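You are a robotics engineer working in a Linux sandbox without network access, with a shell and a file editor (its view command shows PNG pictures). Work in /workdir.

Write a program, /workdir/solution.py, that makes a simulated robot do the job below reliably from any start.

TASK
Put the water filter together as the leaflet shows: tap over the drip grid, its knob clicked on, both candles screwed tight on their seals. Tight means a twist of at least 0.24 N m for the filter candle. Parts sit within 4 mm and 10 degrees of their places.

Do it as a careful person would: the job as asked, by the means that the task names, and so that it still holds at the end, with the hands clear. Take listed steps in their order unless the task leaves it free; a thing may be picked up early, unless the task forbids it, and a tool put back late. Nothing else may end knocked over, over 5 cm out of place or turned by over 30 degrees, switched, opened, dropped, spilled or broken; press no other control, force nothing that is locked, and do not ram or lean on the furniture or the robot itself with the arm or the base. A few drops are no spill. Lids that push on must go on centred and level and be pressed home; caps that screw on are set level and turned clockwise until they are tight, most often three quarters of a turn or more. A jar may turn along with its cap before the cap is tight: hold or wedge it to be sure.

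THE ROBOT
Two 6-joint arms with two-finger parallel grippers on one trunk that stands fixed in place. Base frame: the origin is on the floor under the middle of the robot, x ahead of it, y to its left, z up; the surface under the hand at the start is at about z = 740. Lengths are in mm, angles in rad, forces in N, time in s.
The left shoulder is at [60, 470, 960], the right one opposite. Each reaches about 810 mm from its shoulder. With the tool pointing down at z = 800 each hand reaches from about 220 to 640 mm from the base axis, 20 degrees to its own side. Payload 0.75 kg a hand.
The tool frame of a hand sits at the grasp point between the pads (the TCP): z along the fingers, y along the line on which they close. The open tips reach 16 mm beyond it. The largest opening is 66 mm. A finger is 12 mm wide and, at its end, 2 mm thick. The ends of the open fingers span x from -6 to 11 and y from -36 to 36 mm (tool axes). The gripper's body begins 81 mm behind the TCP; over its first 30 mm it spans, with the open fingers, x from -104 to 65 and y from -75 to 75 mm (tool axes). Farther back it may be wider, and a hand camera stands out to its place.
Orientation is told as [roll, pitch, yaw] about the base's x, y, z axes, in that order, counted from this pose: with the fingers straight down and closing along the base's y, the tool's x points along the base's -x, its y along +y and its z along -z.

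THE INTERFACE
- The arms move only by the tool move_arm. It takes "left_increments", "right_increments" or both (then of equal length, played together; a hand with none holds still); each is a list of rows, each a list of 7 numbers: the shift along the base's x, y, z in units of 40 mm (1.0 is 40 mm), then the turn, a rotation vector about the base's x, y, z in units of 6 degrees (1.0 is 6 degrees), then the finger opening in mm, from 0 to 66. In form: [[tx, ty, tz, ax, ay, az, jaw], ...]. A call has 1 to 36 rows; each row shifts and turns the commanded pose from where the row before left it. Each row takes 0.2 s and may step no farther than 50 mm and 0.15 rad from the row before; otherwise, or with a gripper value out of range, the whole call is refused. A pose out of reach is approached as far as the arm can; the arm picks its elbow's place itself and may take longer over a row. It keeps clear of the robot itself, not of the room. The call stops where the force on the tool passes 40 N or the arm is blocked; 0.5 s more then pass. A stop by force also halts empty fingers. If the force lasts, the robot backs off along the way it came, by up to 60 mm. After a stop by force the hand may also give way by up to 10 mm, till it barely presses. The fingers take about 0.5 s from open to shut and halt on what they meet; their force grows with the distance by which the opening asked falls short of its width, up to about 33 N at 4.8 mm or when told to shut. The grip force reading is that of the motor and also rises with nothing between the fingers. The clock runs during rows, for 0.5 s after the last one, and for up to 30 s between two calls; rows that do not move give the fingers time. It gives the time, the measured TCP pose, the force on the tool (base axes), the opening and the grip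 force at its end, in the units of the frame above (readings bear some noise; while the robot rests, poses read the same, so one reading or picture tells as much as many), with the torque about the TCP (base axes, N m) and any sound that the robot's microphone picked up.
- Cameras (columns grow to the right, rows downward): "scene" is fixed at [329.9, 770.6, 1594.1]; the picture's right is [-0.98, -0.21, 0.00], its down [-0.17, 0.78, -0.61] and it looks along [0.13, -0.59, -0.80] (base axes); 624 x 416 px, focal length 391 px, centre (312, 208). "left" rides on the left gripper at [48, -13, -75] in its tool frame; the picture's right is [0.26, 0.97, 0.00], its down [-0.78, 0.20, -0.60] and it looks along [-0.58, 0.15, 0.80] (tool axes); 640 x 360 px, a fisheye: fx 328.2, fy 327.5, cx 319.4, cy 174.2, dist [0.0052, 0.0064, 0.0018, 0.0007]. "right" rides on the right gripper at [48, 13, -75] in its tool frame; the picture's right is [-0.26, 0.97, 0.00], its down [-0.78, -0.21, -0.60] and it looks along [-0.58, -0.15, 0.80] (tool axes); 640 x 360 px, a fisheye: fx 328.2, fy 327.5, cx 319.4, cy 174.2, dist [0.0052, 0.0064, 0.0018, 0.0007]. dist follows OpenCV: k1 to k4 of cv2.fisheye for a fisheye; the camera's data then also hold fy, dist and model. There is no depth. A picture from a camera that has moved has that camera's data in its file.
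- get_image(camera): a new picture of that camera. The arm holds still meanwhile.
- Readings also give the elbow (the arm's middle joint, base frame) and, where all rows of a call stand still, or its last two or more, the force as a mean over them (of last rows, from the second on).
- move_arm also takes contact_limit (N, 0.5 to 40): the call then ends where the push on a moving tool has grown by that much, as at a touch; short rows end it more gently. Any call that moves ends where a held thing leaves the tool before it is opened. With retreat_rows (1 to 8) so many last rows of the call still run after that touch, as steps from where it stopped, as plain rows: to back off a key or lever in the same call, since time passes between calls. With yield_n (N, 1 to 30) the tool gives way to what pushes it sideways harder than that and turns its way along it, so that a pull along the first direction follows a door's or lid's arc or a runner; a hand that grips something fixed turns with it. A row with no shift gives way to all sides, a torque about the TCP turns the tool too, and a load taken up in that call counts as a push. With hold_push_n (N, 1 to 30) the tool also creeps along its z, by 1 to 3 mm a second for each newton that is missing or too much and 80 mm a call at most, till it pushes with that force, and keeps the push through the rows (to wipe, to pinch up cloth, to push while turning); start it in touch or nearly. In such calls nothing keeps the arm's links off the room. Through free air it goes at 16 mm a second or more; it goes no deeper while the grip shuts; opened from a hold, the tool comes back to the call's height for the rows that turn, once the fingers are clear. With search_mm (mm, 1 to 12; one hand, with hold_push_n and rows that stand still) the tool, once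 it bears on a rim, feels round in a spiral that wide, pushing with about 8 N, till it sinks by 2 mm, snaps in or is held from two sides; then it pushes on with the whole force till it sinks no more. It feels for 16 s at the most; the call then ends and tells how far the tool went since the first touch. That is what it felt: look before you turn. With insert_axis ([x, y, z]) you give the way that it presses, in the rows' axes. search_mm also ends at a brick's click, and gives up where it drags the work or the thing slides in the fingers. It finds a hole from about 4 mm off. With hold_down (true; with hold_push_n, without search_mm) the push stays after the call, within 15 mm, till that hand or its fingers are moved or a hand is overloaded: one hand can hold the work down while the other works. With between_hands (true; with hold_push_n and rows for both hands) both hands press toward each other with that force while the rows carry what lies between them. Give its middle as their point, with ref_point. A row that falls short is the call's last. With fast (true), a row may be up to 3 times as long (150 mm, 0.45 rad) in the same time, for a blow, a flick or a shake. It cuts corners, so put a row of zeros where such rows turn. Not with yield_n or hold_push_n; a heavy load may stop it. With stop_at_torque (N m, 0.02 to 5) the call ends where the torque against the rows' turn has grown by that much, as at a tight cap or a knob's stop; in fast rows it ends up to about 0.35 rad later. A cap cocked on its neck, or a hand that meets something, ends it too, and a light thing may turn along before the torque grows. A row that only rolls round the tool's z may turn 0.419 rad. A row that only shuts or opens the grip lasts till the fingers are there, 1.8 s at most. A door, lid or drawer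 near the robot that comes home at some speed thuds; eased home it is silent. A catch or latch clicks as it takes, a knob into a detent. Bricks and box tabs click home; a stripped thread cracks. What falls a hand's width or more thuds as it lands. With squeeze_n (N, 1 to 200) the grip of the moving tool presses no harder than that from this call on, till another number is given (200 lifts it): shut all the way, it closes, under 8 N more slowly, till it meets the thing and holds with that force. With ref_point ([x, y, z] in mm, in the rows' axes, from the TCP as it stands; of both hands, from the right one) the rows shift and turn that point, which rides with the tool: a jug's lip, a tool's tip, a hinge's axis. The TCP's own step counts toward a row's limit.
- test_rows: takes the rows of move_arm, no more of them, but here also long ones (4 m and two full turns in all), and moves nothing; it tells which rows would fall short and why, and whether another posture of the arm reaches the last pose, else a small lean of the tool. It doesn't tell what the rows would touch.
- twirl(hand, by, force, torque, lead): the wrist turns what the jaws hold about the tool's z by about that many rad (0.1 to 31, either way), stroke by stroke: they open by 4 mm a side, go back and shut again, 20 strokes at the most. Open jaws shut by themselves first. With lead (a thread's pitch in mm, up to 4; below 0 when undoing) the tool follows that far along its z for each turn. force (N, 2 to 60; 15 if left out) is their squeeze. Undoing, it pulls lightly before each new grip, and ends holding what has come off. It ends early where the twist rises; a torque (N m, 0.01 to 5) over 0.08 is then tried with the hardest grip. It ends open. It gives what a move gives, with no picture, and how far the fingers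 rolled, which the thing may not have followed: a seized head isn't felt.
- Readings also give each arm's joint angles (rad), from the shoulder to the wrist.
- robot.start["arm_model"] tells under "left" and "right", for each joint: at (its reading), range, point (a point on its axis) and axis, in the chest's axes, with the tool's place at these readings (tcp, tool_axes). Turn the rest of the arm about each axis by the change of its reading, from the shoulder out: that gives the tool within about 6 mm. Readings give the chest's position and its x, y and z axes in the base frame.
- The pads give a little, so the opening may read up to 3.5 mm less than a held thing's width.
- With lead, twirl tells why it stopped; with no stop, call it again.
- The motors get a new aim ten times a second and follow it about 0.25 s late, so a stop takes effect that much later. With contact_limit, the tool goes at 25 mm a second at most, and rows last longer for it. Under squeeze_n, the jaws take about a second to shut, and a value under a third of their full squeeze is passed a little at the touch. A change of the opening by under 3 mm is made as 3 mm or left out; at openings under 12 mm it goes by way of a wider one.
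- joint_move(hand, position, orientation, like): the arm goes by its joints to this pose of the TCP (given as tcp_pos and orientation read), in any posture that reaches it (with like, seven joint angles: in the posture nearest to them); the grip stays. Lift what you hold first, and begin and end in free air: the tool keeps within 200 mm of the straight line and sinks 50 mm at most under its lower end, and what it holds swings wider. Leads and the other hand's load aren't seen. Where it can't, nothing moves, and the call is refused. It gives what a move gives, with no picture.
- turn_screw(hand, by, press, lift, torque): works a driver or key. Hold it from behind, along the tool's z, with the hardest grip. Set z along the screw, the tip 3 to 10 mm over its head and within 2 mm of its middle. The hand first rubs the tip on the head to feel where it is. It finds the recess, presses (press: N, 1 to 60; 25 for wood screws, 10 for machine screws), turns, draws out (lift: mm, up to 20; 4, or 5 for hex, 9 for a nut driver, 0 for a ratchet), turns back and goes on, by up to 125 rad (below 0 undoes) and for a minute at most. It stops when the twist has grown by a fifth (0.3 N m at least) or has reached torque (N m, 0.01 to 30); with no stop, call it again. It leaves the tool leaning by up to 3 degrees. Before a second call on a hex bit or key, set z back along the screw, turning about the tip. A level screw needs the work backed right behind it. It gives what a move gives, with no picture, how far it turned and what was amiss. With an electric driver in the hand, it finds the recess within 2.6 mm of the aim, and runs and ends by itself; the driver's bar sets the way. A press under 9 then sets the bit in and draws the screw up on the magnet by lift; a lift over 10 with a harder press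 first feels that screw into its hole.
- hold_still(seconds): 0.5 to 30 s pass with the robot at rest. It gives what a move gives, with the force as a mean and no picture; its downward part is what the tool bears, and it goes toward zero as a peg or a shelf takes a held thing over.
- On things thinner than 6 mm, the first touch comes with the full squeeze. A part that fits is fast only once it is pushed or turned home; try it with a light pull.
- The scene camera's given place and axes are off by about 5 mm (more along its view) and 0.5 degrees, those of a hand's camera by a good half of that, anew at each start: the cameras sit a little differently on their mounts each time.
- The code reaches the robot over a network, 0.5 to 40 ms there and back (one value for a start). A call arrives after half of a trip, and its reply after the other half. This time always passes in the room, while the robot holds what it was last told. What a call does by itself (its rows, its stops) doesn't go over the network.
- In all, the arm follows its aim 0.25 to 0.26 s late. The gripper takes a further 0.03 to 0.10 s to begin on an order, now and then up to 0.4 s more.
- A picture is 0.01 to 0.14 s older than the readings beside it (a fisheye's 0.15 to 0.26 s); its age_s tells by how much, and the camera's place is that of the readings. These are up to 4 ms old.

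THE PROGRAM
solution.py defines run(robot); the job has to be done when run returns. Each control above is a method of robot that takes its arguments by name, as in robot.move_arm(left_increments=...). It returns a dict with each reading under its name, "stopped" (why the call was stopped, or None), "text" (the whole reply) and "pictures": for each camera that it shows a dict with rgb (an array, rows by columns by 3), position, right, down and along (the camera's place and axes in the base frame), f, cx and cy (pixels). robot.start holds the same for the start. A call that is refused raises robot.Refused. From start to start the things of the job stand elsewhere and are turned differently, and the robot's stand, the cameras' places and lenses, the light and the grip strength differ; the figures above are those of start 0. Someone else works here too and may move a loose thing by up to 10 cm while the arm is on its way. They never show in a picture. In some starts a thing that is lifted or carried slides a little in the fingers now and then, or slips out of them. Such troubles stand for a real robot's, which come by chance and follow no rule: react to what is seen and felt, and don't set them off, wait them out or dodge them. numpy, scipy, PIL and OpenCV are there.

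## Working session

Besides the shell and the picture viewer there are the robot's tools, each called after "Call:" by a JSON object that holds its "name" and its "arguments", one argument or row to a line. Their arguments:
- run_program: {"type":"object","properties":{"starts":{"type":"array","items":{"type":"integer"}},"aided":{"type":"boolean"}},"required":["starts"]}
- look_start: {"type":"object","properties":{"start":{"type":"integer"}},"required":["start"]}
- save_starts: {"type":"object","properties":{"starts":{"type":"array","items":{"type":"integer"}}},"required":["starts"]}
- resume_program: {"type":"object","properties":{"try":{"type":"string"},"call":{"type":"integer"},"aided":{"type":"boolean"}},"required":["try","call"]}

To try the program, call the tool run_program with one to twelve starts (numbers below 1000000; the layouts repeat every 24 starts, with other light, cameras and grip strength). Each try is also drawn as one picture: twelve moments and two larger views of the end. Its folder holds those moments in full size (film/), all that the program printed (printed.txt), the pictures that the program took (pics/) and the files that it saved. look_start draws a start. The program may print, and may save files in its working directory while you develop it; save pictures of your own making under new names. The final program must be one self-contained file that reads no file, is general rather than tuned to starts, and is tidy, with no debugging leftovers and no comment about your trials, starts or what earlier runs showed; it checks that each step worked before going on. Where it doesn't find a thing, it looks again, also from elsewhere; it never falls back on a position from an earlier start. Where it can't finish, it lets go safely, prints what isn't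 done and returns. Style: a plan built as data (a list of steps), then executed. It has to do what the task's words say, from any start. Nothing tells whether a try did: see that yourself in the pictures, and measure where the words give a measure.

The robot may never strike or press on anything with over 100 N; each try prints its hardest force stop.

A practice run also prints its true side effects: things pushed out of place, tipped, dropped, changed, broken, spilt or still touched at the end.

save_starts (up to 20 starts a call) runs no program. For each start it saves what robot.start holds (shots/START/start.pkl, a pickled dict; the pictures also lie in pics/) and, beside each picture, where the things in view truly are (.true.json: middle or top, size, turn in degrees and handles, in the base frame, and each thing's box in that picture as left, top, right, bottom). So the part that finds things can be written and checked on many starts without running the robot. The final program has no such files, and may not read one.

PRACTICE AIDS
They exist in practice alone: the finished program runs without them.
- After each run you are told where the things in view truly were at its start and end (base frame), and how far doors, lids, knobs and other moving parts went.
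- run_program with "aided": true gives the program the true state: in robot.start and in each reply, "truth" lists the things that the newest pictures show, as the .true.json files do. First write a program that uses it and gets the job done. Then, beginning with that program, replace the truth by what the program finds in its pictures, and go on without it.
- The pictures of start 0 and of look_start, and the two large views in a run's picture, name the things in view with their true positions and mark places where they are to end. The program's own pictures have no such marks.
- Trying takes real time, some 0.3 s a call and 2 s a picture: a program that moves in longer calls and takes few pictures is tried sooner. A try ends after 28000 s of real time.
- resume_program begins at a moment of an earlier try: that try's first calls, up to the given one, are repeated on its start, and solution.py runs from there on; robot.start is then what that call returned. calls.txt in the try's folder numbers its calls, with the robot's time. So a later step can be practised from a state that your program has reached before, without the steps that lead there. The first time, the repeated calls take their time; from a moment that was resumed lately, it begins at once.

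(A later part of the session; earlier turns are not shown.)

```bash
cd /workdir && cat src/g_room.py src/g_plan.py
```

```text
# ---------------------------------------------------------------- room on the table

# on: the part that takes it. at: its foot in that part's frame. entry: how far above its seat the two first meet.
# drop: how far above its seat it is let go. push: with which it is seated (N). stir: the radius of the circles in
# which it feels its way in. lean: the most that the fingers may lean there. yaws: the ways it may face, counted from
# the tray (None: any). rest: how far above its seat it stays until it is screwed down.
Seat = namedtuple("Seat", "on at entry drop push stir lean yaws rest", defaults=(None, 0.0))
SEATS = {
    "grid": Seat("stand", (TAP, 0, 5.8), 9, 3, 0.0, 0, 0.4),
    "tap tank": Seat("stand", (0, 0, 61.8), 10, 0, 2.0, 3.0, 0.7, (0,)),
    "knob": Seat("tap tank", (TAP, 0, 48.0), 10, 0, 1.5, 2.5, 0.4),
    "cage": Seat("tap tank", (0, 0, 11.8), 22, 1, 0.0, 0, 0.3),
    "dish": Seat("tap tank", (0, 0, 110.0), 8, 0, 2.0, 4.0, 0.7),
    "cartridge": Seat("dish", (0, 0, -28.0), 44, 8, 0.0, 0, 0.7),
    "candle tank": Seat("dish", (0, 0, 23.5), 8, 0, 2.0, 4.0, 0.6, (0.02 - np.pi / 2, 0.02 + np.pi / 2)),
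    "seal 1": Seat("candle tank", (STUD, 0, 11.7), 30, 14, 0.0, 0, 0.2),
    "seal 2": Seat("candle tank", (-STUD, 0, 11.7), 30, 14, 0.0, 0, 0.2),
    "candle 1": Seat("candle tank", (STUD, 0, 21.0), 21, 9.2, 3.0, 0, 0.2, rest=9.2),
    "candle 2": Seat("candle tank", (-STUD, 0, 21.0), 21, 9.2, 3.0, 0, 0.2, rest=9.2),
    "lid": Seat("candle tank", (0, 0, 85.2), 10, 0, 2.0, 4.0, 0.4),
}
FLOORS = {"stand": 59.0, "tap tank": 4.0, "dish": 12.3, "candle tank": 11.0}
BUILDER = "right"
BUILDING_REACH = 462.0
FARTHEST_PLACE = 690.0
HANDY = 6.0


class Room:
    """Plans where things must stand so that the stand can be drawn within reach of both hands and built upon."""

    def __init__(self, world, space):
        self.world, self.space, self.table = world, space, None
        self.fitted, self.drawn, self.came_from = [], False, {}

    def loose(self):
        return [part for part in SEATS if part not in self.fitted]

    def vessels(self):
        """The stand and the vessels that are stacked on it, from the bottom up."""
        return [part for part in FLOORS if part == "stand" or part in self.fitted]

    def stack_on(self, base):
        """A part with all that has been fitted on it."""
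        return [base] + [p for part in self.fitted if SEATS[part].on == base for p in self.stack_on(part)]

    def work_spot(self):
        """Where the stand is well on the table, and the top of the finished filter is within the builder's reach."""
        stand, shoulder = self.world.pose("stand"), shoulder_of(BUILDER)
        x = np.clip(self.table.front + 88, 375, 420)
        y = shoulder[1] - SIDES[BUILDER] * np.sqrt(BUILDING_REACH ** 2 - (x - shoulder[0]) ** 2)
        return stand if self.drawn else Pose([x, y, TABLE], stand.R)

    def next_pull(self):
        """A pinch at the leading point of the stand's lip, and how far towards the work spot that hand can draw it."""
        stand = self.world.pose("stand")
        way = self.work_spot().p - stand.p
        grasps = [Grasp(hand, bearing(way), side, lean) for hand, side, lean in product(SIDES, (-1, 1), LEANS)]
        for share in (1.0, 0.85, 0.7, 0.5, 0.3):
            ends = [end.up(z) for end in (stand, stand.moved(share * way)) for z in (0, 30)]
            cost, grasp = min((max(effort(g.hand, tool_on("stand", end, g)) for end in ends) + 4 * g.lean ** 2, g)
                              for g in grasps)
            if cost < HANDY - 1.5:
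                return grasp, ends[-1].p
        raise Trouble("the stand is out of reach")

    def lane(self):
        """The discs that the stand and its tray will pass over, with their margins."""
        ways = [self.work_spot()] if self.drawn else line(self.world.pose("stand"), self.work_spot(), 25)
        return [(middle, radius + (15 if radius > 50 else 25)) for pose in ways for middle, radius in discs("stand", pose)]

    def places_when(self, part):
        """Where everything will be once it is this part's turn, and its seat then."""
        places = {p: self.world.pose(p) for p in self.world.parts}
        if part != "grid":
            places["stand"] = self.work_spot()
        for name, seat in SEATS.items():
            pose = Pose(places[seat.on].out(seat.at), places["stand"].R @ about_z((seat.yaws or [0])[0]))
            if name == part:
                return places, pose
            if name not in self.fitted or not self.drawn:
                places[name] = pose

    def way_to_seat(self, part, source, moving=()):
        places, target = self.places_when(part)
        places = {p: pose for p, pose in places.items() if p not in moving or list(SEATS).index(p) < list(SEATS).index(part)}
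        seat = SEATS[part]
        turns = seat.yaws and [wrap(places["stand"].yaw + yaw - source.yaw) for yaw in seat.yaws]
        return self.space.best_move(part, source, target.up(seat.drop), turns, places, seat.entry - seat.drop + 8, seat.lean)

    def in_lane(self, part):
        lane = self.lane()
        return any(gaps_to(middle, lane) < radius for middle, radius in discs(part, self.world.pose(part)))

    def misplaced(self):
        """The loose parts that are in the stand's way, or out of reach for their step; the large ones first."""
        parts = [p for p in self.loose() if self.in_lane(p)]
        parts += [p for p in self.loose() if p not in parts and self.way_to_seat(p, self.world.pose(p), parts).cost > HANDY]
        return sorted(parts, key=lambda p: (p == "lid") - 2 * (RADIUS[kind_of(p)] > 50) - RADIUS[kind_of(p)] / 100)

    def free_points(self, part, taken, least):
        """Points on the table where the part has room, and how much."""
        radius = EXTENT[kind_of(part)]
        edge = 22 + 0.8 * radius
        x, y = np.meshgrid(np.arange(self.table.front + edge, FARTHEST_PLACE, 15),
                           np.arange(self.table.right + edge, self.table.left - edge, 15))
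        points = np.column_stack([x.ravel(), y.ravel()])
        room = gaps_to(points, taken) - radius
        return points[room > least], room[room > least]

    def covered(self, parts):
        return [disc for p in parts for disc in discs(p, self.world.pose(p))]

    def place_for(self, part, moving, reserved, handy):
        """A place out of the stand's way; if handy, one from which the part can be fitted.

        It also tells whether one of the parts that are moving is still there.
        """
        world, source = self.world, self.world.pose(part)
        others = [p for p in world.parts if p != part]
        taken = self.covered([p for p in others if p not in moving]) + reserved + [(m, r - 15) for m, r in self.lane()]
        points, room = self.free_points(part, taken, 20)
        users = [other_than(BUILDER) if part in ("tap tank", "dish", "knob") else BUILDER] if handy else SIDES
        reach = np.min([np.linalg.norm(points - shoulder_of(h)[:2], axis=1) for h in users], 0) - PINCHES[kind_of(part)].radius
        beside = np.linalg.norm(points - self.work_spot().p[:2], axis=1)
        blocked = gaps_to(points, self.covered(others)) - EXTENT[kind_of(part)] < 20
        cost = (np.maximum(reach - (560 if RADIUS[kind_of(part)] < 50 else 590), 0) / 25 + np.maximum(300 - reach, 0) / 40
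                + np.maximum(205 - beside, 0) / 15 + np.maximum(45 - room, 0) / 12 + blocked
                + np.linalg.norm(points - source.p[:2], axis=1) / 150)
        for _ in range(12 if len(points) else 0):
            i = cost.argmin()
            place = Pose([*points[i], TABLE], source.R)
            if cost[i] < np.inf and (not handy or self.way_to_seat(part, place, moving).cost < HANDY - 1):
                return place, blocked[i]
            cost[np.linalg.norm(points - points[i], axis=1) < 35] = np.inf
        return None, True

    def move_to(self, part, place):
        """The move that takes a part to a place, or else to where the other hand can take it over."""
        source = self.world.pose(part)
        move = lambda a, b: self.space.best_move(part, a, b, [0] if part in ("tap tank", "candle tank") else None)
        direct = move(source, place)
        if direct.cost < HANDY:
            return direct
        points, room = self.free_points(part, self.covered([p for p in self.world.parts if p != part]), 15)
        reach = np.max([np.linalg.norm(points - shoulder_of(h)[:2], axis=1) for h in SIDES], axis=0)
        for i in np.argsort(reach + 2 * np.maximum(35 - room, 0))[:40:4]:
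            first = move(source, Pose([*points[i], TABLE]))
            if first.cost < HANDY and move(first.target, place).cost < HANDY:
                return first
        return direct

    def next_move(self, parts):
        """The first of these parts that can be shifted now, and its move; at the least, one out of the stand's way."""
        for handy, group in ((True, parts), (False, [p for p in parts if self.in_lane(p)])):
            reserved = []
            for k, part in enumerate(group):
                place, blocked = self.place_for(part, group[k + 1:], reserved, handy)
                move = NO_MOVE if blocked else self.move_to(part, place)
                if move.grasp:
                    return part, move
                reserved += discs(part, place) if place else []
        return None, NO_MOVE

    def spare_place(self, part):
        """The nearest free place on the table at which a held part can be set down."""
        world, hand, source = self.world, self.world.holder[part], self.world.pose(part)
        standing = [p for p in world.parts if not world.holder[p]]
        points = self.free_points(part, self.covered(standing), 20)[0]
        points = points[np.argsort(np.linalg.norm(points - self.came_from.get(part, source.p)[:2], axis=1))]
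        for point, angle in product(points[::2], (0, 0.6, -0.6, 1.2, -1.2)):
            place = Pose([*point, TABLE], about_z(source.yaw + angle))
            tool = place @ world.value[part].inv()
            if (max(effort(hand, tool), effort(hand, tool.up(30))) < HANDY - 2
                    and self.space.cramp(hand, part, tool, loose_for(kind_of(part)), None) < 2):
                return place
        raise Trouble(f"there is no place for the {part}")


# ---------------------------------------------------------------- grasps and free ways

class Trouble(Exception):
    """Something did not go as it should."""


# radius: 0 round the part's axis, else astride its rim. height: of the pinch over the foot. inset: of the pinch from
# the fingertips. width: of what is pinched. lean: the most that the fingers may lean. weight: of the part (N).
Pinch = namedtuple("Pinch", "radius height inset width lean weight squeeze", defaults=(200,))
PINCHES = {
    "stand": Pinch(92.7, 66.0, 4.0, 4, 0.80, 0.0),
    "grid": Pinch(0, 14.0, 4.5, 60, 0.55, 0.3),
    "tap tank": Pinch(86.7, 106.0, 11.0, 3, 0.66, 3.0),
    "knob": Pinch(0, 10.0, 6.5, 26, 0.55, 0.1),
    "cage": Pinch(0, 54.0, 11.0, 14, 0.66, 0.8),
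    "dish": Pinch(86.2, 23.5, 8.0, 7, 0.66, 1.2),
    "cartridge": Pinch(0, 47.0, 6.0, 54, 0.66, 0.5),
    "candle tank": Pinch(86.7, 84.0, 11.0, 3, 0.66, 2.8),
    "seal": Pinch(0, 5.5, 3.5, 34, 0.40, 0.05, 4),
    "candle": Pinch(0, 56.0, 6.0, 50, 0.55, 1.6),
    "lid": Pinch(0, 34.0, 10.0, 28, 0.66, 1.2),
}
HULLS = {kind: hull_points(kind) for kind in SHAPES}
PALM = np.array([(x, y, -81) for x in np.linspace(-45, 65, 7) for y in np.linspace(-75, 75, 9)]
                + [(x, y, z) for x in (-115, -95, -75, -55) for y in (-35, -12, 12, 35) for z in (-78, -120)]
                + [(x, y, -130) for x in (-45, 10, 65) for y in (-75, -25, 25, 75)]
                + [(x, y, -70) for x in (40, 60) for y in (-22, 0, 22)], float)
FINGER = np.vstack([np.linspace(FINGER_HULLS[0][i], FINGER_HULLS[0][j], 7) for i, j in ((1, 3), (2, 5))]
                   + [[(15.5, 31, -50), (26, 18, -50), (-28, 7, -57), (18, 33, -70)]])
FOREARM = 42.0
EASY_REACH, FULL_REACH = 568.0, 592.0

Grasp = namedtuple("Grasp", "hand bearing side lean")
Move = namedtuple("Move", "cost grasp target")
NO_MOVE = Move(np.inf, None, None)
LEANS = (0, 0.13, -0.13, 0.26, -0.26, 0.39, 0.52, 0.65, 0.78)


def hand_points(opening):
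    return np.vstack([*on_fingers(FINGER, opening), PALM])


def forearm_points(links):
    return np.vstack([np.linspace(links.elbow, links.wrist, 9), links.tool.out([0, 0, -160])])


def gap_for(kind):
    """The opening with which the fingers go to a part."""
    return min(66.0, PINCHES[kind].width + 18.0)


def loose_for(kind):
    """The opening with which they let it go."""
    return min(66.0, PINCHES[kind].width + 8.0)


def tool_on(kind, pose, grasp):
    """The tool's pose for a grasp of a part that stands at pose; bearing counts in the room."""
    pinch = PINCHES[kind]
    R = tool_axes(grasp.bearing + grasp.side * np.pi / 2, grasp.lean)
    point = pose.out(pinch.radius * level(grasp.bearing - pose.yaw) + pinch.height * UP)
    return Pose(point - R @ [2.5, 0, 16 - pinch.inset], R)


def effort(hand, tool):
    """How awkward a tool pose is for an arm; infinite where it cannot be had."""
    q = joints_for(hand, tool)
    if not within_range(q):
        return np.inf
    return (max(0, 0.95 - q[2]) * 3.5) ** 2 + (max(0, 0.7 - q[4]) * 4) ** 2 + (q[3] / 1.5) ** 2 + (q[5] / 2.4) ** 2


def stances(hand, kind, pose, lean, offset, lift):
    """Effort, grasp and tool pose for each way to hold a part at this pose, and so much higher, with this lean."""
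    found = []
    for side, k in product((-1, 1) if PINCHES[kind].radius else (1,), range(24)):
        grasp = Grasp(hand, k * np.pi / 12 + offset, side, lean)
        tool = tool_on(kind, pose, grasp)
        cost = effort(hand, tool.up(lift))
        if cost < np.inf and (cost := max(cost, effort(hand, tool))) < np.inf:
            found.append((cost, grasp, tool))
    return found


def drawn_in(hand, tool, reach=FULL_REACH):
    """The tool pose, brought towards the shoulder until the wrist is within this reach."""
    w = wrist_from_shoulder(hand, tool)
    excess = np.hypot(w[0], w[1]) - np.sqrt(max(reach ** 2 - w[2] ** 2, 200 ** 2))
    return tool.moved(-max(excess, 0) * level(bearing(w)))


def line(a, b, step=12.0):
    d = a.to(b)
    n = int(max(np.linalg.norm(d[:3]), 200 * np.linalg.norm(d[3:])) / step) + 2
    return [a.moved(t * d[:3], t * d[3:]) for t in np.linspace(0, 1, n)]


def climb(hand, tool, height, swing, reach):
    """Poses that lead up to a height, within reach; once well up, they swing round the shoulder by so much."""
    shoulder, poses = Pose(shoulder_of(hand)), [tool]
    rise, reach = max(0.0, height - tool.p[2]), np.clip(np.linalg.norm(wrist_from_shoulder(hand, tool)), reach, FULL_REACH)
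    for h in np.linspace(0, rise, int(rise / 12) + 2)[1:]:
        swung = shoulder @ Pose(R=about_z(swing * ramp(h, 30, 130))) @ shoulder.inv()
        poses.append(drawn_in(hand, swung @ tool.up(h), reach))
    return poses


def paced(hand, path, step):
    """Joint angles along a path, spaced for a gentle start and a gentle end."""
    tools = [chain(hand, q).tool for q in path]
    strides = [a.to(b) for a, b in zip(tools, tools[1:])]
    way = np.r_[0, np.cumsum([max(np.linalg.norm(d[:3]), 180 * np.linalg.norm(d[3:]), 1e-6) for d in strides])]
    stops = [0.0]
    while stops[-1] < way[-1]:
        stops.append(stops[-1] + min(step, 5 + stops[-1], 2.5 + 0.4 * (way[-1] - stops[-1])))
    return list(np.array([np.interp(stops[1:], way, column) for column in np.array(path).T]).T)


class Space:
    """Distances between a hand, with what it holds, and everything else."""

    def __init__(self, world):
        self.world = world

    def arm_points(self, hand, q, opening):
        c = self.world.links(hand, q)
        return np.vstack([c.tool.out(hand_points(opening))[::3], forearm_points(c)])

    def clearance(self, hand, tools, opening, load=None, skip=(), places=None):
        """The least gap at these tool poses. load is a kind and its pose in the tool; places replaces the parts'."""
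        local = hand_points(opening)
        gap = min(40.0, min(tool.out(local[2 * len(FINGER):])[:, 2].min() for tool in tools) - TABLE)
        if load:
            local = np.vstack([local, load[1].out(HULLS[load[0]])])
        bodies = [(np.vstack([tool.out(local) for tool in tools]), 0),
                  (np.vstack([forearm_points(chain(hand, joints_for(hand, tool))) for tool in tools]), FOREARM)]
        if places is None:
            places = {p: self.world.pose(p) for p in self.world.parts if self.world.holder[p] != hand}
        for part, pose in places.items():
            for points, girth in bodies if part not in skip else ():
                kind, q, within = kind_of(part), pose.into(points), gap + girth
                near = (q[:, 2] < HEIGHT[kind] + within) & (np.hypot(q[:, 0], q[:, 1]) < EXTENT[kind] + within)
                if near.any():
                    gap = min(gap, distance_to(kind, q[near]).min() - girth)
        return gap

    def gap_to_other_arm(self, hand, qs):
        other = self.world.arms[other_than(hand)]
        theirs = cKDTree(self.arm_points(other.hand, other.q, other.width))
        return min(theirs.query(self.arm_points(hand, q, 40))[0].min() for q in qs) - 45

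    def route(self, hand, goal):
        """Legs of joint angles that lead to the goal: straight there, or up, across and down."""
        world, arm = self.world, self.world.arms[hand]
        part, start = world.held_by(hand), world.pose(hand)
        load, opening = part and (kind_of(part), world.value[part]), max(arm.width, arm.jaw)
        if not within_range(world.readings_for(hand, goal) * 0.995 + [0, 0, 0.03, 0, 0, 0]):
            raise Trouble("a pose is out of reach")
        wanted = min(16, self.clearance(hand, [start], opening, load) - 1, self.clearance(hand, [goal], opening, load) - 1)
        (low, high), routes = sorted([start.p[2], goal.p[2]]), []
        heights = [low - 1, high] + [low + h for h in (25, 50, 85, 120, 160, 200, 250, 300, 350, 400) if low + h < 1200]
        manners = [(0, EASY_REACH)] + [(swing, FULL_REACH) for swing in (0, 0.2, -0.2, 0.4, -0.4)]
        for (swing, reach), height in product(manners, heights):
            up, down = (climb(hand, end, height, swing * (end.p[2] < low + 60), reach) for end in (start, goal))
            a, b = up[-1], down[-1]
            qa, qb = world.readings_for(hand, a), world.readings_for(hand, b)
            legs = [[world.readings_for(hand, t) for t in up],
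                    list(np.linspace(qa, qb, int(np.abs(qb - qa).max() / 0.04 + np.linalg.norm(a.p - b.p) / 30) + 2)),
                    [world.readings_for(hand, t) for t in down[::-1]]]
            across = [world.links(hand, q).tool for q in legs[1]]
            ends = self.clearance(hand, up + down, opening, load) - wanted
            far = np.linalg.norm(a.p[:2] - b.p[:2]) > 60
            middle = self.clearance(hand, across, opening, load) - (16 if far else wanted)
            floor = min(t.out(load[1].out(HULLS[load[0]]) if load else [[0, 0, 16]])[:, 2].min() for t in across) - TABLE
            margin = min(ends, middle, floor - 15 * far, self.gap_to_other_arm(hand, sum(legs, [])[::2]))
            routes.append((margin, [leg for leg in legs if np.abs(leg[-1] - leg[0]).max() > 0.002]))
            if margin >= 0:
                break
        margin, legs = max(routes, key=lambda r: r[0])
        if margin < -12:
            raise Trouble("there is no free way")
        return legs

    def outlook(self, hand, point, distance, heading=None):
        """A tool pose in free air from which the hand's camera shows this point above the fingers."""
        mount, options = self.world.value[hand, "mount"], []
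        sight = mount.out(distance * unit(np.array([0, -0.22, 1])))
        for k, lean in product(range(24), (-0.4, -0.2, 0, 0.2, 0.4, 0.6)):
            R = tool_axes(k * np.pi / 12, lean)
            tool = Pose(point - R @ sight, R)
            away = 0 if heading is None else wrap(k * np.pi / 12 - heading) ** 2
            options.append((effort(hand, tool) + 3 * lean ** 2 + away, tool))
        for cost, tool in sorted(options, key=lambda o: o[0]):
            if cost < np.inf and self.clearance(hand, [tool], 66) > 25:
                return tool
        return None

    def cramp(self, hand, part, tool, opening, places):
        """A cost for how near the open hand comes to other things on its way down to this pose."""
        last, way = (self.clearance(hand, [tool.up(h) for h in heights], opening, skip=[part], places=places)
                     for heights in ((0,), (10, 25, 45)))
        return np.inf if min(last, way) < 1.5 else (max(0, 14 - min(last + 6, way)) / 7) ** 2

    def best_move(self, part, source, target, turns=None, places=None, lift=35, most_lean=0.7):
        """The cheapest way to take a part at source and set it at target.

        turns lists the turns about the upright that the part may be given; None allows any.
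        """
        kind, options = kind_of(part), []
        for hand, lean in product(SIDES, [a for a in LEANS if abs(a) <= min(most_lean, PINCHES[kind].lean)]):
            takes = stances(hand, kind, source, lean, 0, 35)
            for angle in turns or [0] if takes else ():
                for (c1, g1, t1), (c2, g2, t2) in product(takes, stances(hand, kind, target, lean, angle, lift)):
                    twist = abs(wrap(g2.bearing - g1.bearing - angle))
                    if g1.side == g2.side and (turns is None or twist < 0.01):
                        blind = bool(PINCHES[kind].radius) and g1.side != SIDES[hand]
                        options.append((c1 + c2 + 4 * lean ** 2 + 0.1 * twist + blind, g1, t1, g2, t2))
        best, cramps = NO_MOVE, {}
        for cost, g1, t1, g2, t2 in sorted(options, key=lambda o: o[0]):
            if cost >= best.cost:
                break
            for end, g, t, opening in ((0, g1, t1, gap_for(kind)), (1, g2, t2, loose_for(kind))):
                if cost < best.cost:
                    if (end, g) not in cramps:
                        cramps[end, g] = self.cramp(g.hand, part, t, opening, places)
                    cost += cramps[end, g]
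            if cost < best.cost:
                best = Move(cost, g1, Pose(target.p, about_z(source.yaw + g2.bearing - g1.bearing)))
        return best


def other_than(hand):
    return "left" if hand == "right" else "right"
```

```bash
cd /workdir && cat src/e_world.py src/d_arm.py
```

```text
# ---------------------------------------------------------------- what is believed about arms, cameras and parts

def carried(lever):
    """Maps the shift and turn of a frame to those of a point that rides on it at this lever."""
    M = np.eye(6)
    M[:3, 3:] = np.cross(np.eye(3), lever).T
    return M


def twice(R):
    return np.kron(np.eye(2), R)


def spread(sideways, upward, tilt, spin):
    return np.diag(np.array([sideways, sideways, upward, tilt, tilt, spin], float) ** 2)


class Belief:
    """Named poses and vectors with the joint covariance of their errors: an extended Kalman filter."""

    def __init__(self):
        self.value, self.index, self.cov = {}, {}, np.zeros((0, 0))

    def rows(self, name):
        return np.eye(len(self.cov))[self.index[name]]

    def set(self, name, value, noise, source=None):
        """Gives an entry a new value, whose error is the noise plus source times the errors so far."""
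        if name not in self.index:
            self.index[name] = slice(len(self.cov), len(self.cov) + len(noise))
            self.cov = np.pad(self.cov, (0, len(noise)))
        F = np.eye(len(self.cov))
        F[self.index[name]] = 0 if source is None else np.pad(source, ((0, 0), (0, len(F) - source.shape[1])))
        self.cov = F @ self.cov @ F.T
        self.cov[self.index[name], self.index[name]] += noise
        self.value[name] = value

    def shifted(self, dx):
        steps = {name: dx[i] for name, i in self.index.items()}
        return {name: v.moved(steps[name][:3], steps[name][3:]) if isinstance(v, Pose) else v + steps[name]
                for name, v in self.value.items()}

    def gain(self, G, information):
        return np.linalg.solve(np.eye(len(G)) + G @ self.cov @ G.T @ information, G @ self.cov).T

    def update(self, G, information, pull):
        """Takes in a measurement of G times the errors, given as information matrix and information vector."""
        K = self.gain(G, information)
        self.value = self.shifted(K @ pull)
        self.cov = self.cov - K @ information @ G @ self.cov
        self.cov = (self.cov + self.cov.T) / 2

    def observe(self, G, residual, sigma):
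        information = np.diag(np.broadcast_to(1 / np.square(sigma), len(G)))
        self.update(G, information, information @ residual)


Term = namedtuple("Term", "edges A G offsets strengths contrast aside")
# samples: how much of a part's edges is in view. match: the share of them that is found. aside: how many of those
# belong to its tray, tap or studs, which alone tell the way it faces.
Sighting = namedtuple("Sighting", "samples match aside")
UNSEEN = Sighting(0, 0.0, 0)
PLAY = 0.0013
MODEL_ERROR = spread(0.2, 0.4, 0.003, 0.004)


def edge_term(view, bodies, index, G, cov, span=None):
    """The edges of bodies[index] as equations in its pose before the camera, whose error is G times that of cov."""
    e, (shape, pose) = edges_of(view, bodies, index), bodies[index]
    if len(e.uv) < 6:
        return None
    points = pose.out(e.points)
    g = twist_jacobian(view, view.pose.into(points), e.normal)[:, :3] @ view.pose.R.T
    A = np.hstack([g, np.cross(points - pose.p, g)])
    if span is None:
        span = int(np.clip(3 * np.sqrt(((A @ (G @ cov @ G.T)) * A).sum(1).max()) + 3, 4, 45))
    contrast = np.minimum(np.linalg.norm(np.log((e.outside + 10) / (e.inside + 10)), axis=1) / 0.6, 1) ** 2
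    aside = np.array([any(solid.at) for solid in shape])[e.source[:, 0].astype(int)]
    return Term(e, A, G, *peaks(view, e, span, 3 + span // 12), contrast, aside)


def edge_equations(term, shift, sigma):
    """Information and pull of a part's edges on its pose before the camera, shifted so far; and how it is seen."""
    r, w = likeliest(term.offsets, term.strengths, term.A @ shift, sigma)
    match = (w * term.contrast).sum() / (term.contrast.sum() + 1e-9)
    if w[term.aside].sum() < max(6, 0.3 * term.aside.sum()):
        w = w * ~term.aside
    weighted = term.A.T * w / (3 * sigma ** 2)
    soften = np.linalg.inv(np.eye(6) + weighted @ term.A @ MODEL_ERROR)
    return (soften @ weighted @ term.A, soften @ weighted @ (r + term.A @ shift),
            Sighting(term.contrast.sum(), match, w[term.aside].sum()))


def best_shift(term, cov):
    """The pose error that fits a part's edges best, sought from many starts within what its covariance allows."""
    values, vectors = np.linalg.eigh(cov)
    root = vectors * np.sqrt(np.maximum(values, 0))
    B = term.A @ root
    blur = np.linalg.norm(B, axis=1)
    u = np.random.default_rng(0).normal(size=(48 if blur.max() > 2 else 6, 6)) * 1.3
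    u[0] = 0
    for sigma in np.repeat(np.geomspace(np.maximum(0.8, 0.4 * blur), 0.8, 4), 3, axis=0):
        r, w = likeliest(term.offsets, term.strengths, u @ B.T, sigma[:, None])
        weighted = B.T * w[:, None] / sigma ** 2
        u = u + np.linalg.solve(weighted @ B + np.eye(6), weighted @ r[..., None] - u[..., None])[..., 0]
    return root @ u[((w * (0.2 + term.contrast)).sum(1) - 0.5 * (u * u).sum(1)).argmax()]


class World(Belief):
    """The true places of the tools, the cameras and the parts, as far as readings and pictures tell them."""

    def __init__(self, robot, arms):
        super().__init__()
        self.robot, self.arms = robot, arms
        self.holder, self.stated_mount = {}, {}
        self.set("scene", View(robot.start["pictures"]["scene"]).pose, spread(5, 7, 0.009, 0.009))
        for hand, arm in arms.items():
            offsets, flex = [0.015, 0.01, 0.01, 0.045, 0.035, 0.045], [0.004] * 6
            backlash = -np.array([0.4, 1.2, 1.5, 0.8, 1.3, 0.6]) / 1000
            self.set((hand, "joints"), np.r_[np.zeros(12), backlash], np.diag(np.r_[offsets, flex, [0.0007] * 6] ** 2))
            self.set((hand, "play"), np.zeros(6), PLAY ** 2 * np.eye(6))
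            self.set((hand, "shift"), np.zeros(3), np.diag([64.0, 64.0, 16.0]))
            self.set((hand, "mount"), nominal_mount(SIDES[hand]), spread(2.5, 2.5, 0.0035, 0.0035))
            self.observe(self.frame(hand)[1][:3], np.zeros(3), 4.0)
            self.stated_mount[hand] = arm.reading.inv() @ View(robot.start["pictures"][hand]).pose

    # ---- frames

    def joint_error(self, hand, q, sense):
        features = np.hstack([np.eye(6), np.diag(gravity_levers(q)), np.diag(sense)])
        return features @ self.value[hand, "joints"] + self.value[hand, "play"], features

    def links(self, hand, q):
        """The true chain of an arm at the readings q."""
        c = chain(hand, q + self.joint_error(hand, q, self.arms[hand].sense)[0])
        return c._replace(tool=c.tool.moved(self.value[hand, "shift"]))

    def readings_for(self, hand, tool):
        """The joint readings at which the tool truly has this pose."""
        q, arm = joints_for(hand, tool.moved(-self.value[hand, "shift"])), self.arms[hand]
        way = q - self.joint_error(hand, q, arm.sense)[0] - arm.q
        return q - self.joint_error(hand, q, np.where(np.abs(way) > 0.004, np.sign(way), arm.sense))[0]

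    def frame(self, name):
        """The pose of a tool, camera or part in the room, and how it depends on the errors."""
        if name in SIDES:
            arm = self.arms[name]
            c, features = self.links(name, arm.q), self.joint_error(name, arm.q, arm.sense)[1]
            G = c.jacobian @ (features @ self.rows((name, "joints")) + self.rows((name, "play")))
            G[:3] += self.rows((name, "shift"))
            return c.tool, G
        hand = name[0] if isinstance(name, tuple) else self.holder.get(name)
        if hand is None:
            return self.value[name], self.rows(name)
        tool, G = self.frame(hand)
        return tool @ self.value[name], carried(tool.R @ self.value[name].p) @ G + twice(tool.R) @ self.rows(name)

    def pose(self, name):
        if name in SIDES:
            return self.links(name, self.arms[name].q).tool
        return self.pose(self.holder[name]) @ self.value[name] if self.holder.get(name) else self.value[name]

    @property
    def parts(self):
        return list(self.holder)

    def held_by(self, hand):
        return next((part for part, holder in self.holder.items() if holder == hand), None)

    # ---- changes

    def put(self, part, pose, noise, on=None):
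        """The part now stands at this pose; on names the part or tool from which its place and tilt were reckoned."""
        source = None
        if on is not None:
            base, G = self.frame(on)
            source = np.diag([1, 1, 1, 1, 1, 0]) @ carried(pose.p - base.p) @ G
        self.holder[part] = None
        self.set(part, pose, noise, source)

    def put_down(self, part, pose, doubt, floor=0.0):
        """The part now stands level below this pose, on the table or on a floor so far above it."""
        unevenness = 2.0 if floor else 0.2
        self.put(part, Pose([*pose.p[:2], TABLE + floor], about_z(pose.yaw)),
                 spread(doubt, unevenness, unevenness ** 2 / 100, doubt / 70))

    def forget(self, parts):
        self.holder = {part: hand for part, hand in self.holder.items() if part not in parts}

    def hold(self, part, hand, pose_in_tool):
        self.holder[part] = hand
        self.set(part, pose_in_tool, np.zeros((6, 6)))

    def loosen(self, name, noise):
        """Adds doubt to a pose; a held part turns about the point between the pads."""
        M = carried(self.value[name].p) if self.holder.get(name) else np.eye(6)
        self.cov[self.index[name], self.index[name]] += M @ noise @ M.T

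    def loosen_together(self, parts, noise):
        """Adds a doubt that these parts share, as if they turned about the first of them."""
        S = np.zeros((len(self.cov), 6))
        for part in parts:
            S[self.index[part]] = carried(self.value[part].p - self.value[parts[0]].p)
        self.cov += S @ noise @ S.T

    def age_play(self):
        for hand, arm in self.arms.items():
            kept, arm.travelled = np.exp(-arm.travelled / 0.25), 0.0
            self.set((hand, "play"), kept * self.value[hand, "play"], (1 - kept ** 2) * PLAY ** 2 * np.eye(6),
                     kept * self.rows((hand, "play")))

    # ---- pictures

    def take(self, camera):
        """A new picture; that of a hand's camera also tells where its arm has come to rest."""
        picture = self.robot.get_image(camera=camera)["pictures"][camera]
        view = View(picture, (camera, "mount") if camera in SIDES else camera)
        if camera in SIDES:
            self.arms[camera].stand_at(view.pose @ self.stated_mount[camera].inv(), self.arms[camera].q)
        self.age_play()
        return view

    def hide_robot(self, view):
        view.pose, view.free = self.frame(view.camera)[0], np.ones_like(view.free)
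        for hand, arm in self.arms.items():
            c, hulls = self.links(hand, arm.q), finger_hulls(arm.width)
            own = view.camera == (hand, "mount")
            hulls = [c.tool.out(hull) for hull in (hulls if own else hulls + PALM_HULLS)]
            limbs = [(c.shoulder, c.elbow, 70), (c.elbow, c.wrist, 45), (c.wrist, c.tool.out([0, 0, -110]), 45)]
            blank_out(view, hulls + ([] if own else [limb_hull(*limb) for limb in limbs]), 4)

    def term(self, view, part, span=None):
        view.pose, camera_errors = self.frame(view.camera)
        pose, G = self.frame(part)
        bodies = [(SHAPES[kind_of(p)], self.pose(p)) for p in self.parts]
        return edge_term(view, bodies, self.parts.index(part), G - carried(pose.p - view.pose.p) @ camera_errors, self.cov, span)

    def swing_camera(self, view):
        """Finds the turn of a hand's camera at which all parts together fit best, while it is still far off."""
        terms = [(t.edges, self.pose(p)) for p in self.parts if (t := self.term(view, p, 4))]
        if not terms:
            return
        score = cv2.dilate(np.vstack([responses(view, e, 45)[0] for e, _ in terms]), np.ones((1, 3)))
        J = np.vstack([twist_jacobian(view, view.pose.into(p.out(e.points)), e.normal)[:, 3:] for e, p in terms])
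        score, J = score[::1 + len(J) // 500], J[::1 + len(J) // 500]
        fine, coarse = np.arange(-0.1, 0.101, 0.005), np.arange(-0.075, 0.076, 0.015)
        turns = np.stack(np.meshgrid(fine, fine, coarse), -1).reshape(-1, 3)
        totals = [score[np.arange(len(J)), np.clip(np.round(w @ J.T).astype(int) + 45, 0, 90)].sum(1)
                  for w in np.array_split(turns, 8)]
        best, G = -view.pose.R @ turns[np.concatenate(totals).argmax()], self.frame(view.camera)[1]
        self.observe(G, np.r_[0, 0, 0, best], np.array([6, 6, 6, 0.012, 0.012, 0.012]))

    def fit(self, view):
        """Corrects the belief by a picture, and tells how well each part was seen where it is now believed to be."""
        self.hide_robot(view)
        prior_value, prior_cov = dict(self.value), self.cov
        G = self.frame(view.camera)[1][3:]
        if view.camera != "scene" and np.trace(G @ self.cov @ G.T) > 0.02 ** 2:
            self.swing_camera(view)
        worth = {p: t.contrast.sum() for p in self.parts if (t := self.term(view, p, 4))}
        seen, trusted = {}, []
        for part in sorted(worth, key=worth.get, reverse=True):
            term = self.term(view, part)
            if term:
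                information, pull, seen[part] = edge_equations(term, best_shift(term, term.G @ self.cov @ term.G.T), 0.8)
                if seen[part].match > 0.3:
                    self.update(term.G, information, pull)
                    trusted.append(part)
        for sigma in (1.2, 0.7):
            terms = {p: t for p in trusted if (t := self.term(view, p, 4))}
            dx = np.zeros(len(self.cov))
            for name, v in prior_value.items():
                dx[self.index[name]] = v.to(self.value[name]) if isinstance(v, Pose) else self.value[name] - v
            self.value, self.cov = dict(prior_value), prior_cov
            if not terms:
                break
            G, shifts = np.vstack([t.G for t in terms.values()]), np.zeros((len(terms), 6))
            for _ in range(4):
                equations = [edge_equations(t, shift, sigma) for t, shift in zip(terms.values(), shifts)]
                information = block_diag(*[e[0] for e in equations])
                pull = np.concatenate([e[1] for e in equations]) + information @ G @ dx
                shifts = (G @ (self.gain(G, information) @ pull - dx)).reshape(-1, 6)
            self.update(G, information, pull)
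            seen.update({p: e[2] for p, e in zip(terms, equations)})
        view.pose = self.frame(view.camera)[0]
        return seen

    def measure_mount(self, hand, view):
        """Finds how a hand's camera sits, from its picture of the fingers; tells whether they were clear enough."""
        mount, fit = fit_mount(view, nominal_mount(SIDES[hand]), self.arms[hand].width)
        if fit > 0.7:
            self.observe(self.rows((hand, "mount")), self.value[hand, "mount"].to(mount),
                         np.array([0.3, 0.3, 0.5, 0.0025, 0.0025, 0.0025]))
        return fit > 0.7


# ---------------------------------------------------------------- the arms

SIDES = {"left": 1.0, "right": -1.0}
UPPER, FORE, TOOL, BEND = 305.94, 300.0, 199.7, 0.1974
LOWEST = np.array([-2.9, -1.7, 0.42, -2.2, 0.3, -2.95])
HIGHEST = np.array([2.9, 1.19, 2.9, 2.2, 2.16, 2.95])
DOWN = np.diag([-1.0, 1.0, -1.0])
STIFFNESS = np.array([90.0, 140.0, 260.0, 40.0, 40.0, 13.0]) * 1000
FRICTION = np.array([3.0, 18.0, 9.0, 3.0, 3.5, 3.5]) / 1000
NOT_WORTH_MOVING = np.array([0.6, 1.2, 0.9, 1.8, 1.8, 2.5]) / 1000

Chain = namedtuple("Chain", "tool jacobian shoulder elbow wrist")


def shoulder_of(hand):
    return np.array([60.0, 470.0 * SIDES[hand], 960.0])


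def chain(hand, q):
    s, shoulder = -SIDES[hand], shoulder_of(hand)
    waist = about_z(s * q[0])
    elbow = shoulder + UPPER * waist @ about_y(q[1] + BEND)[:, 2]
    fore = waist @ about_y(q[1] + q[2]) @ about_z(s * q[3])
    wrist = elbow + FORE * fore[:, 2]
    R = fore @ about_y(q[4]) @ about_z(s * q[5])
    p = wrist + TOOL * R[:, 2]
    axes = np.array([s * UP, waist[:, 1], waist[:, 1], s * fore[:, 2], fore[:, 1], s * R[:, 2]])
    levers = p - np.array([shoulder, shoulder, elbow, wrist, wrist, wrist])
    return Chain(Pose(p, R), np.vstack([np.cross(axes, levers).T, axes.T]), shoulder, elbow, wrist)


def wrist_from_shoulder(hand, tool):
    return tool.p - TOOL * tool.R[:, 2] - shoulder_of(hand)


def joints_for(hand, tool):
    """Joint angles for a tool pose; where it is too far, those of the stretched arm."""
    s, w = -SIDES[hand], wrist_from_shoulder(hand, tool)
    bend = np.arccos(np.clip((w @ w - UPPER ** 2 - FORE ** 2) / (2 * UPPER * FORE), -1, 1))
    rise = np.arctan2(np.hypot(w[0], w[1]), w[2]) - np.arctan2(FORE * np.sin(bend), UPPER + FORE * np.cos(bend))
    M = (about_z(bearing(w)) @ about_y(rise + bend)).T @ tool.R
    return np.array([s * bearing(w), rise - BEND, bend + BEND, s * np.arctan2(M[1, 2], M[0, 2]),
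                     np.arccos(np.clip(M[2, 2], -1, 1)), s * np.arctan2(M[2, 1], -M[2, 0])])


def within_range(q):
    return bool(((q > LOWEST) & (q < HIGHEST)).all())


def tool_axes(heading, lean=0.0):
    """Fingers down, then tipped by lean towards the heading; they close across that heading."""
    return about_z(heading) @ about_y(-lean) @ DOWN


def gravity_levers(q):
    return np.array([0, np.sin(q[1] + BEND), np.sin(q[1] + q[2]), 0, np.sin(q[1] + q[2] + q[4]), 0])


def sag(q):
    """How far each joint rests beyond its command under the arm's own weight."""
    g = gravity_levers(q)
    return np.array([0, 0.017 * g[1] + 0.013 * g[2], 0.007 * g[2], 0, 0.003 * g[4], 0])


class Arm:
    """One arm in the terms of its own readings. It leads each joint's command by its sag and friction."""

    def __init__(self, robot, hand):
        self.robot, self.hand, self.partner = robot, hand, None
        self.q, self.sense, self.travelled = None, np.zeros(6), 0.0
        self.lead = np.array([-FRICTION, FRICTION])
        self.jaw, self.load, self.heard = 66.0, np.zeros(6), ""
        self.read(robot.start)
        self.guess_aim()

    def read(self, reply):
        get = lambda key: np.array(reply[f"{self.hand}_{key}"], float)
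        self.width, self.force, self.torque = float(get("width")), get("wrist_force"), get("wrist_torque")
        self.heard += str(reply.get("heard") or "")
        self.reading = Pose(get("tcp_pos"), Rotation.from_euler("xyz", get("orientation")).as_matrix() @ DOWN)
        self.stand_at(self.reading, np.delete(get("joint angles"), 2))

    def stand_at(self, reading, q):
        c = chain(self.hand, q)
        scale = np.array([10, 10, 10, 1000, 1000, 1000])
        A = np.vstack([c.jacobian * scale[:, None], 700 * np.eye(6)])
        q = q + np.linalg.lstsq(A, np.r_[c.tool.to(reading) * scale, np.zeros(6)], rcond=None)[0]
        if self.q is not None:
            self.sense = np.clip(self.sense + (q - self.q) / 0.002, -1, 1)
            self.travelled += np.abs(q - self.q).max()
        self.q = q

    def aim_for(self, q, sense=0, wrench=0):
        """The command that brings the joints to rest at q, moving in this sense and pushing with this wrench."""
        lead = self.lead.mean(0) + sense * (self.lead[1] - self.lead[0]) / 2
        give = chain(self.hand, q).jacobian.T @ (self.load + wrench) / STIFFNESS
        return chain(self.hand, q - sag(q) + lead + give).tool

    def guess_aim(self):
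        self.aim, self.aim_known = self.aim_for(self.q), False

    def reset(self, q):
        """Goes to these joint angles by a move that sets the command outright."""
        self.lead = np.array([-FRICTION, FRICTION])
        aim = self.aim_for(q)
        angles = Rotation.from_matrix(aim.R @ DOWN).as_euler("xyz")
        self.read(self.robot.joint_move(hand=self.hand, position=aim.p.tolist(), orientation=angles.tolist(),
                                        like=np.insert(q, 2, 0).tolist()))
        self.aim, self.aim_known = aim, True

    def play(self, rows, **options):
        """Runs rows; tells why they were stopped, if they were. A stop changes the commands of both arms."""
        for i in range(0, len(rows), 36):
            reply = self.robot.move_arm(**{f"{self.hand}_increments": rows[i:i + 36]}, **options)
            self.read(reply)
            if reply["stopped"]:
                self.partner.read(reply)
                self.partner.guess_aim()
            if reply["stopped"] or any("out of reach" in key for key in reply):
                self.guess_aim()
                break
        return reply["stopped"] or ""

    def send(self, aims, jaws=None, **options):
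        rows = []
        for aim, self.jaw in zip(aims, jaws or [self.jaw] * len(aims)):
            d = self.aim.to(aim)
            n = int(max(np.linalg.norm(d[:3]) / 49, np.linalg.norm(d[3:]) / 0.148)) + 1
            rows += [np.r_[d[:3] / n / 40, np.degrees(d[3:]) / n / 6, self.jaw].tolist()] * n
            self.aim = aim
        return self.play(rows, **options)

    def follow(self, path, wrench=None, learn=0.0):
        """Runs through these joint angles, a row for each; with a wrench the tool then keeps pushing with it."""
        at, sense, aims, aim = self.q.copy(), np.zeros(6), [], self.aim_for
        for q in path:
            moving = np.abs(q - at) > NOT_WORTH_MOVING
            sense, at = np.where(moving, np.sign(q - at), sense), np.where(moving, q, at)
            aims += [aim(at, sense)] if aims else [aim(self.q, 0.7 * sense), aim(at, sense)]
        if wrench is None:
            aims += [aims[-1], aim(at)]
        else:
            aims += [aim(at, sense, share * np.array(wrench)) for share in (0.25, 0.5, 0.75, 1, 1)]
        stopped = self.send(aims)
        if not stopped:
            miss = np.clip(at - self.q, -0.012, 0.012) * learn * np.abs(sense)
            self.lead += miss * np.where(sense == np.array([[-1], [1]]), 1.0, 0.6)
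        return stopped

    def roll(self, angle):
        """Turns the tool about its own axis, by the last joint alone; after a long turn it waits for the wrist."""
        n = int(abs(angle) / 0.41) + 1
        row = np.r_[0, 0, 0, self.aim.R[:, 2] * np.degrees(angle) / n / 6, self.jaw].tolist()
        self.aim = self.aim @ Pose(R=about_z(angle))
        return self.play([row] * n + [[0.0] * 6 + [self.jaw]] * (2 if n > 4 else 0))

    def grip(self, opening, **options):
        self.jaw = float(opening)
        return self.send([self.aim] * 4, **options)

    def relax(self, opening):
        """Takes the strain off the joints, then opens the fingers."""
        return self.send([self.aim_for(self.q)] * 6, jaws=[self.jaw] * 2 + [opening] * 4)
```

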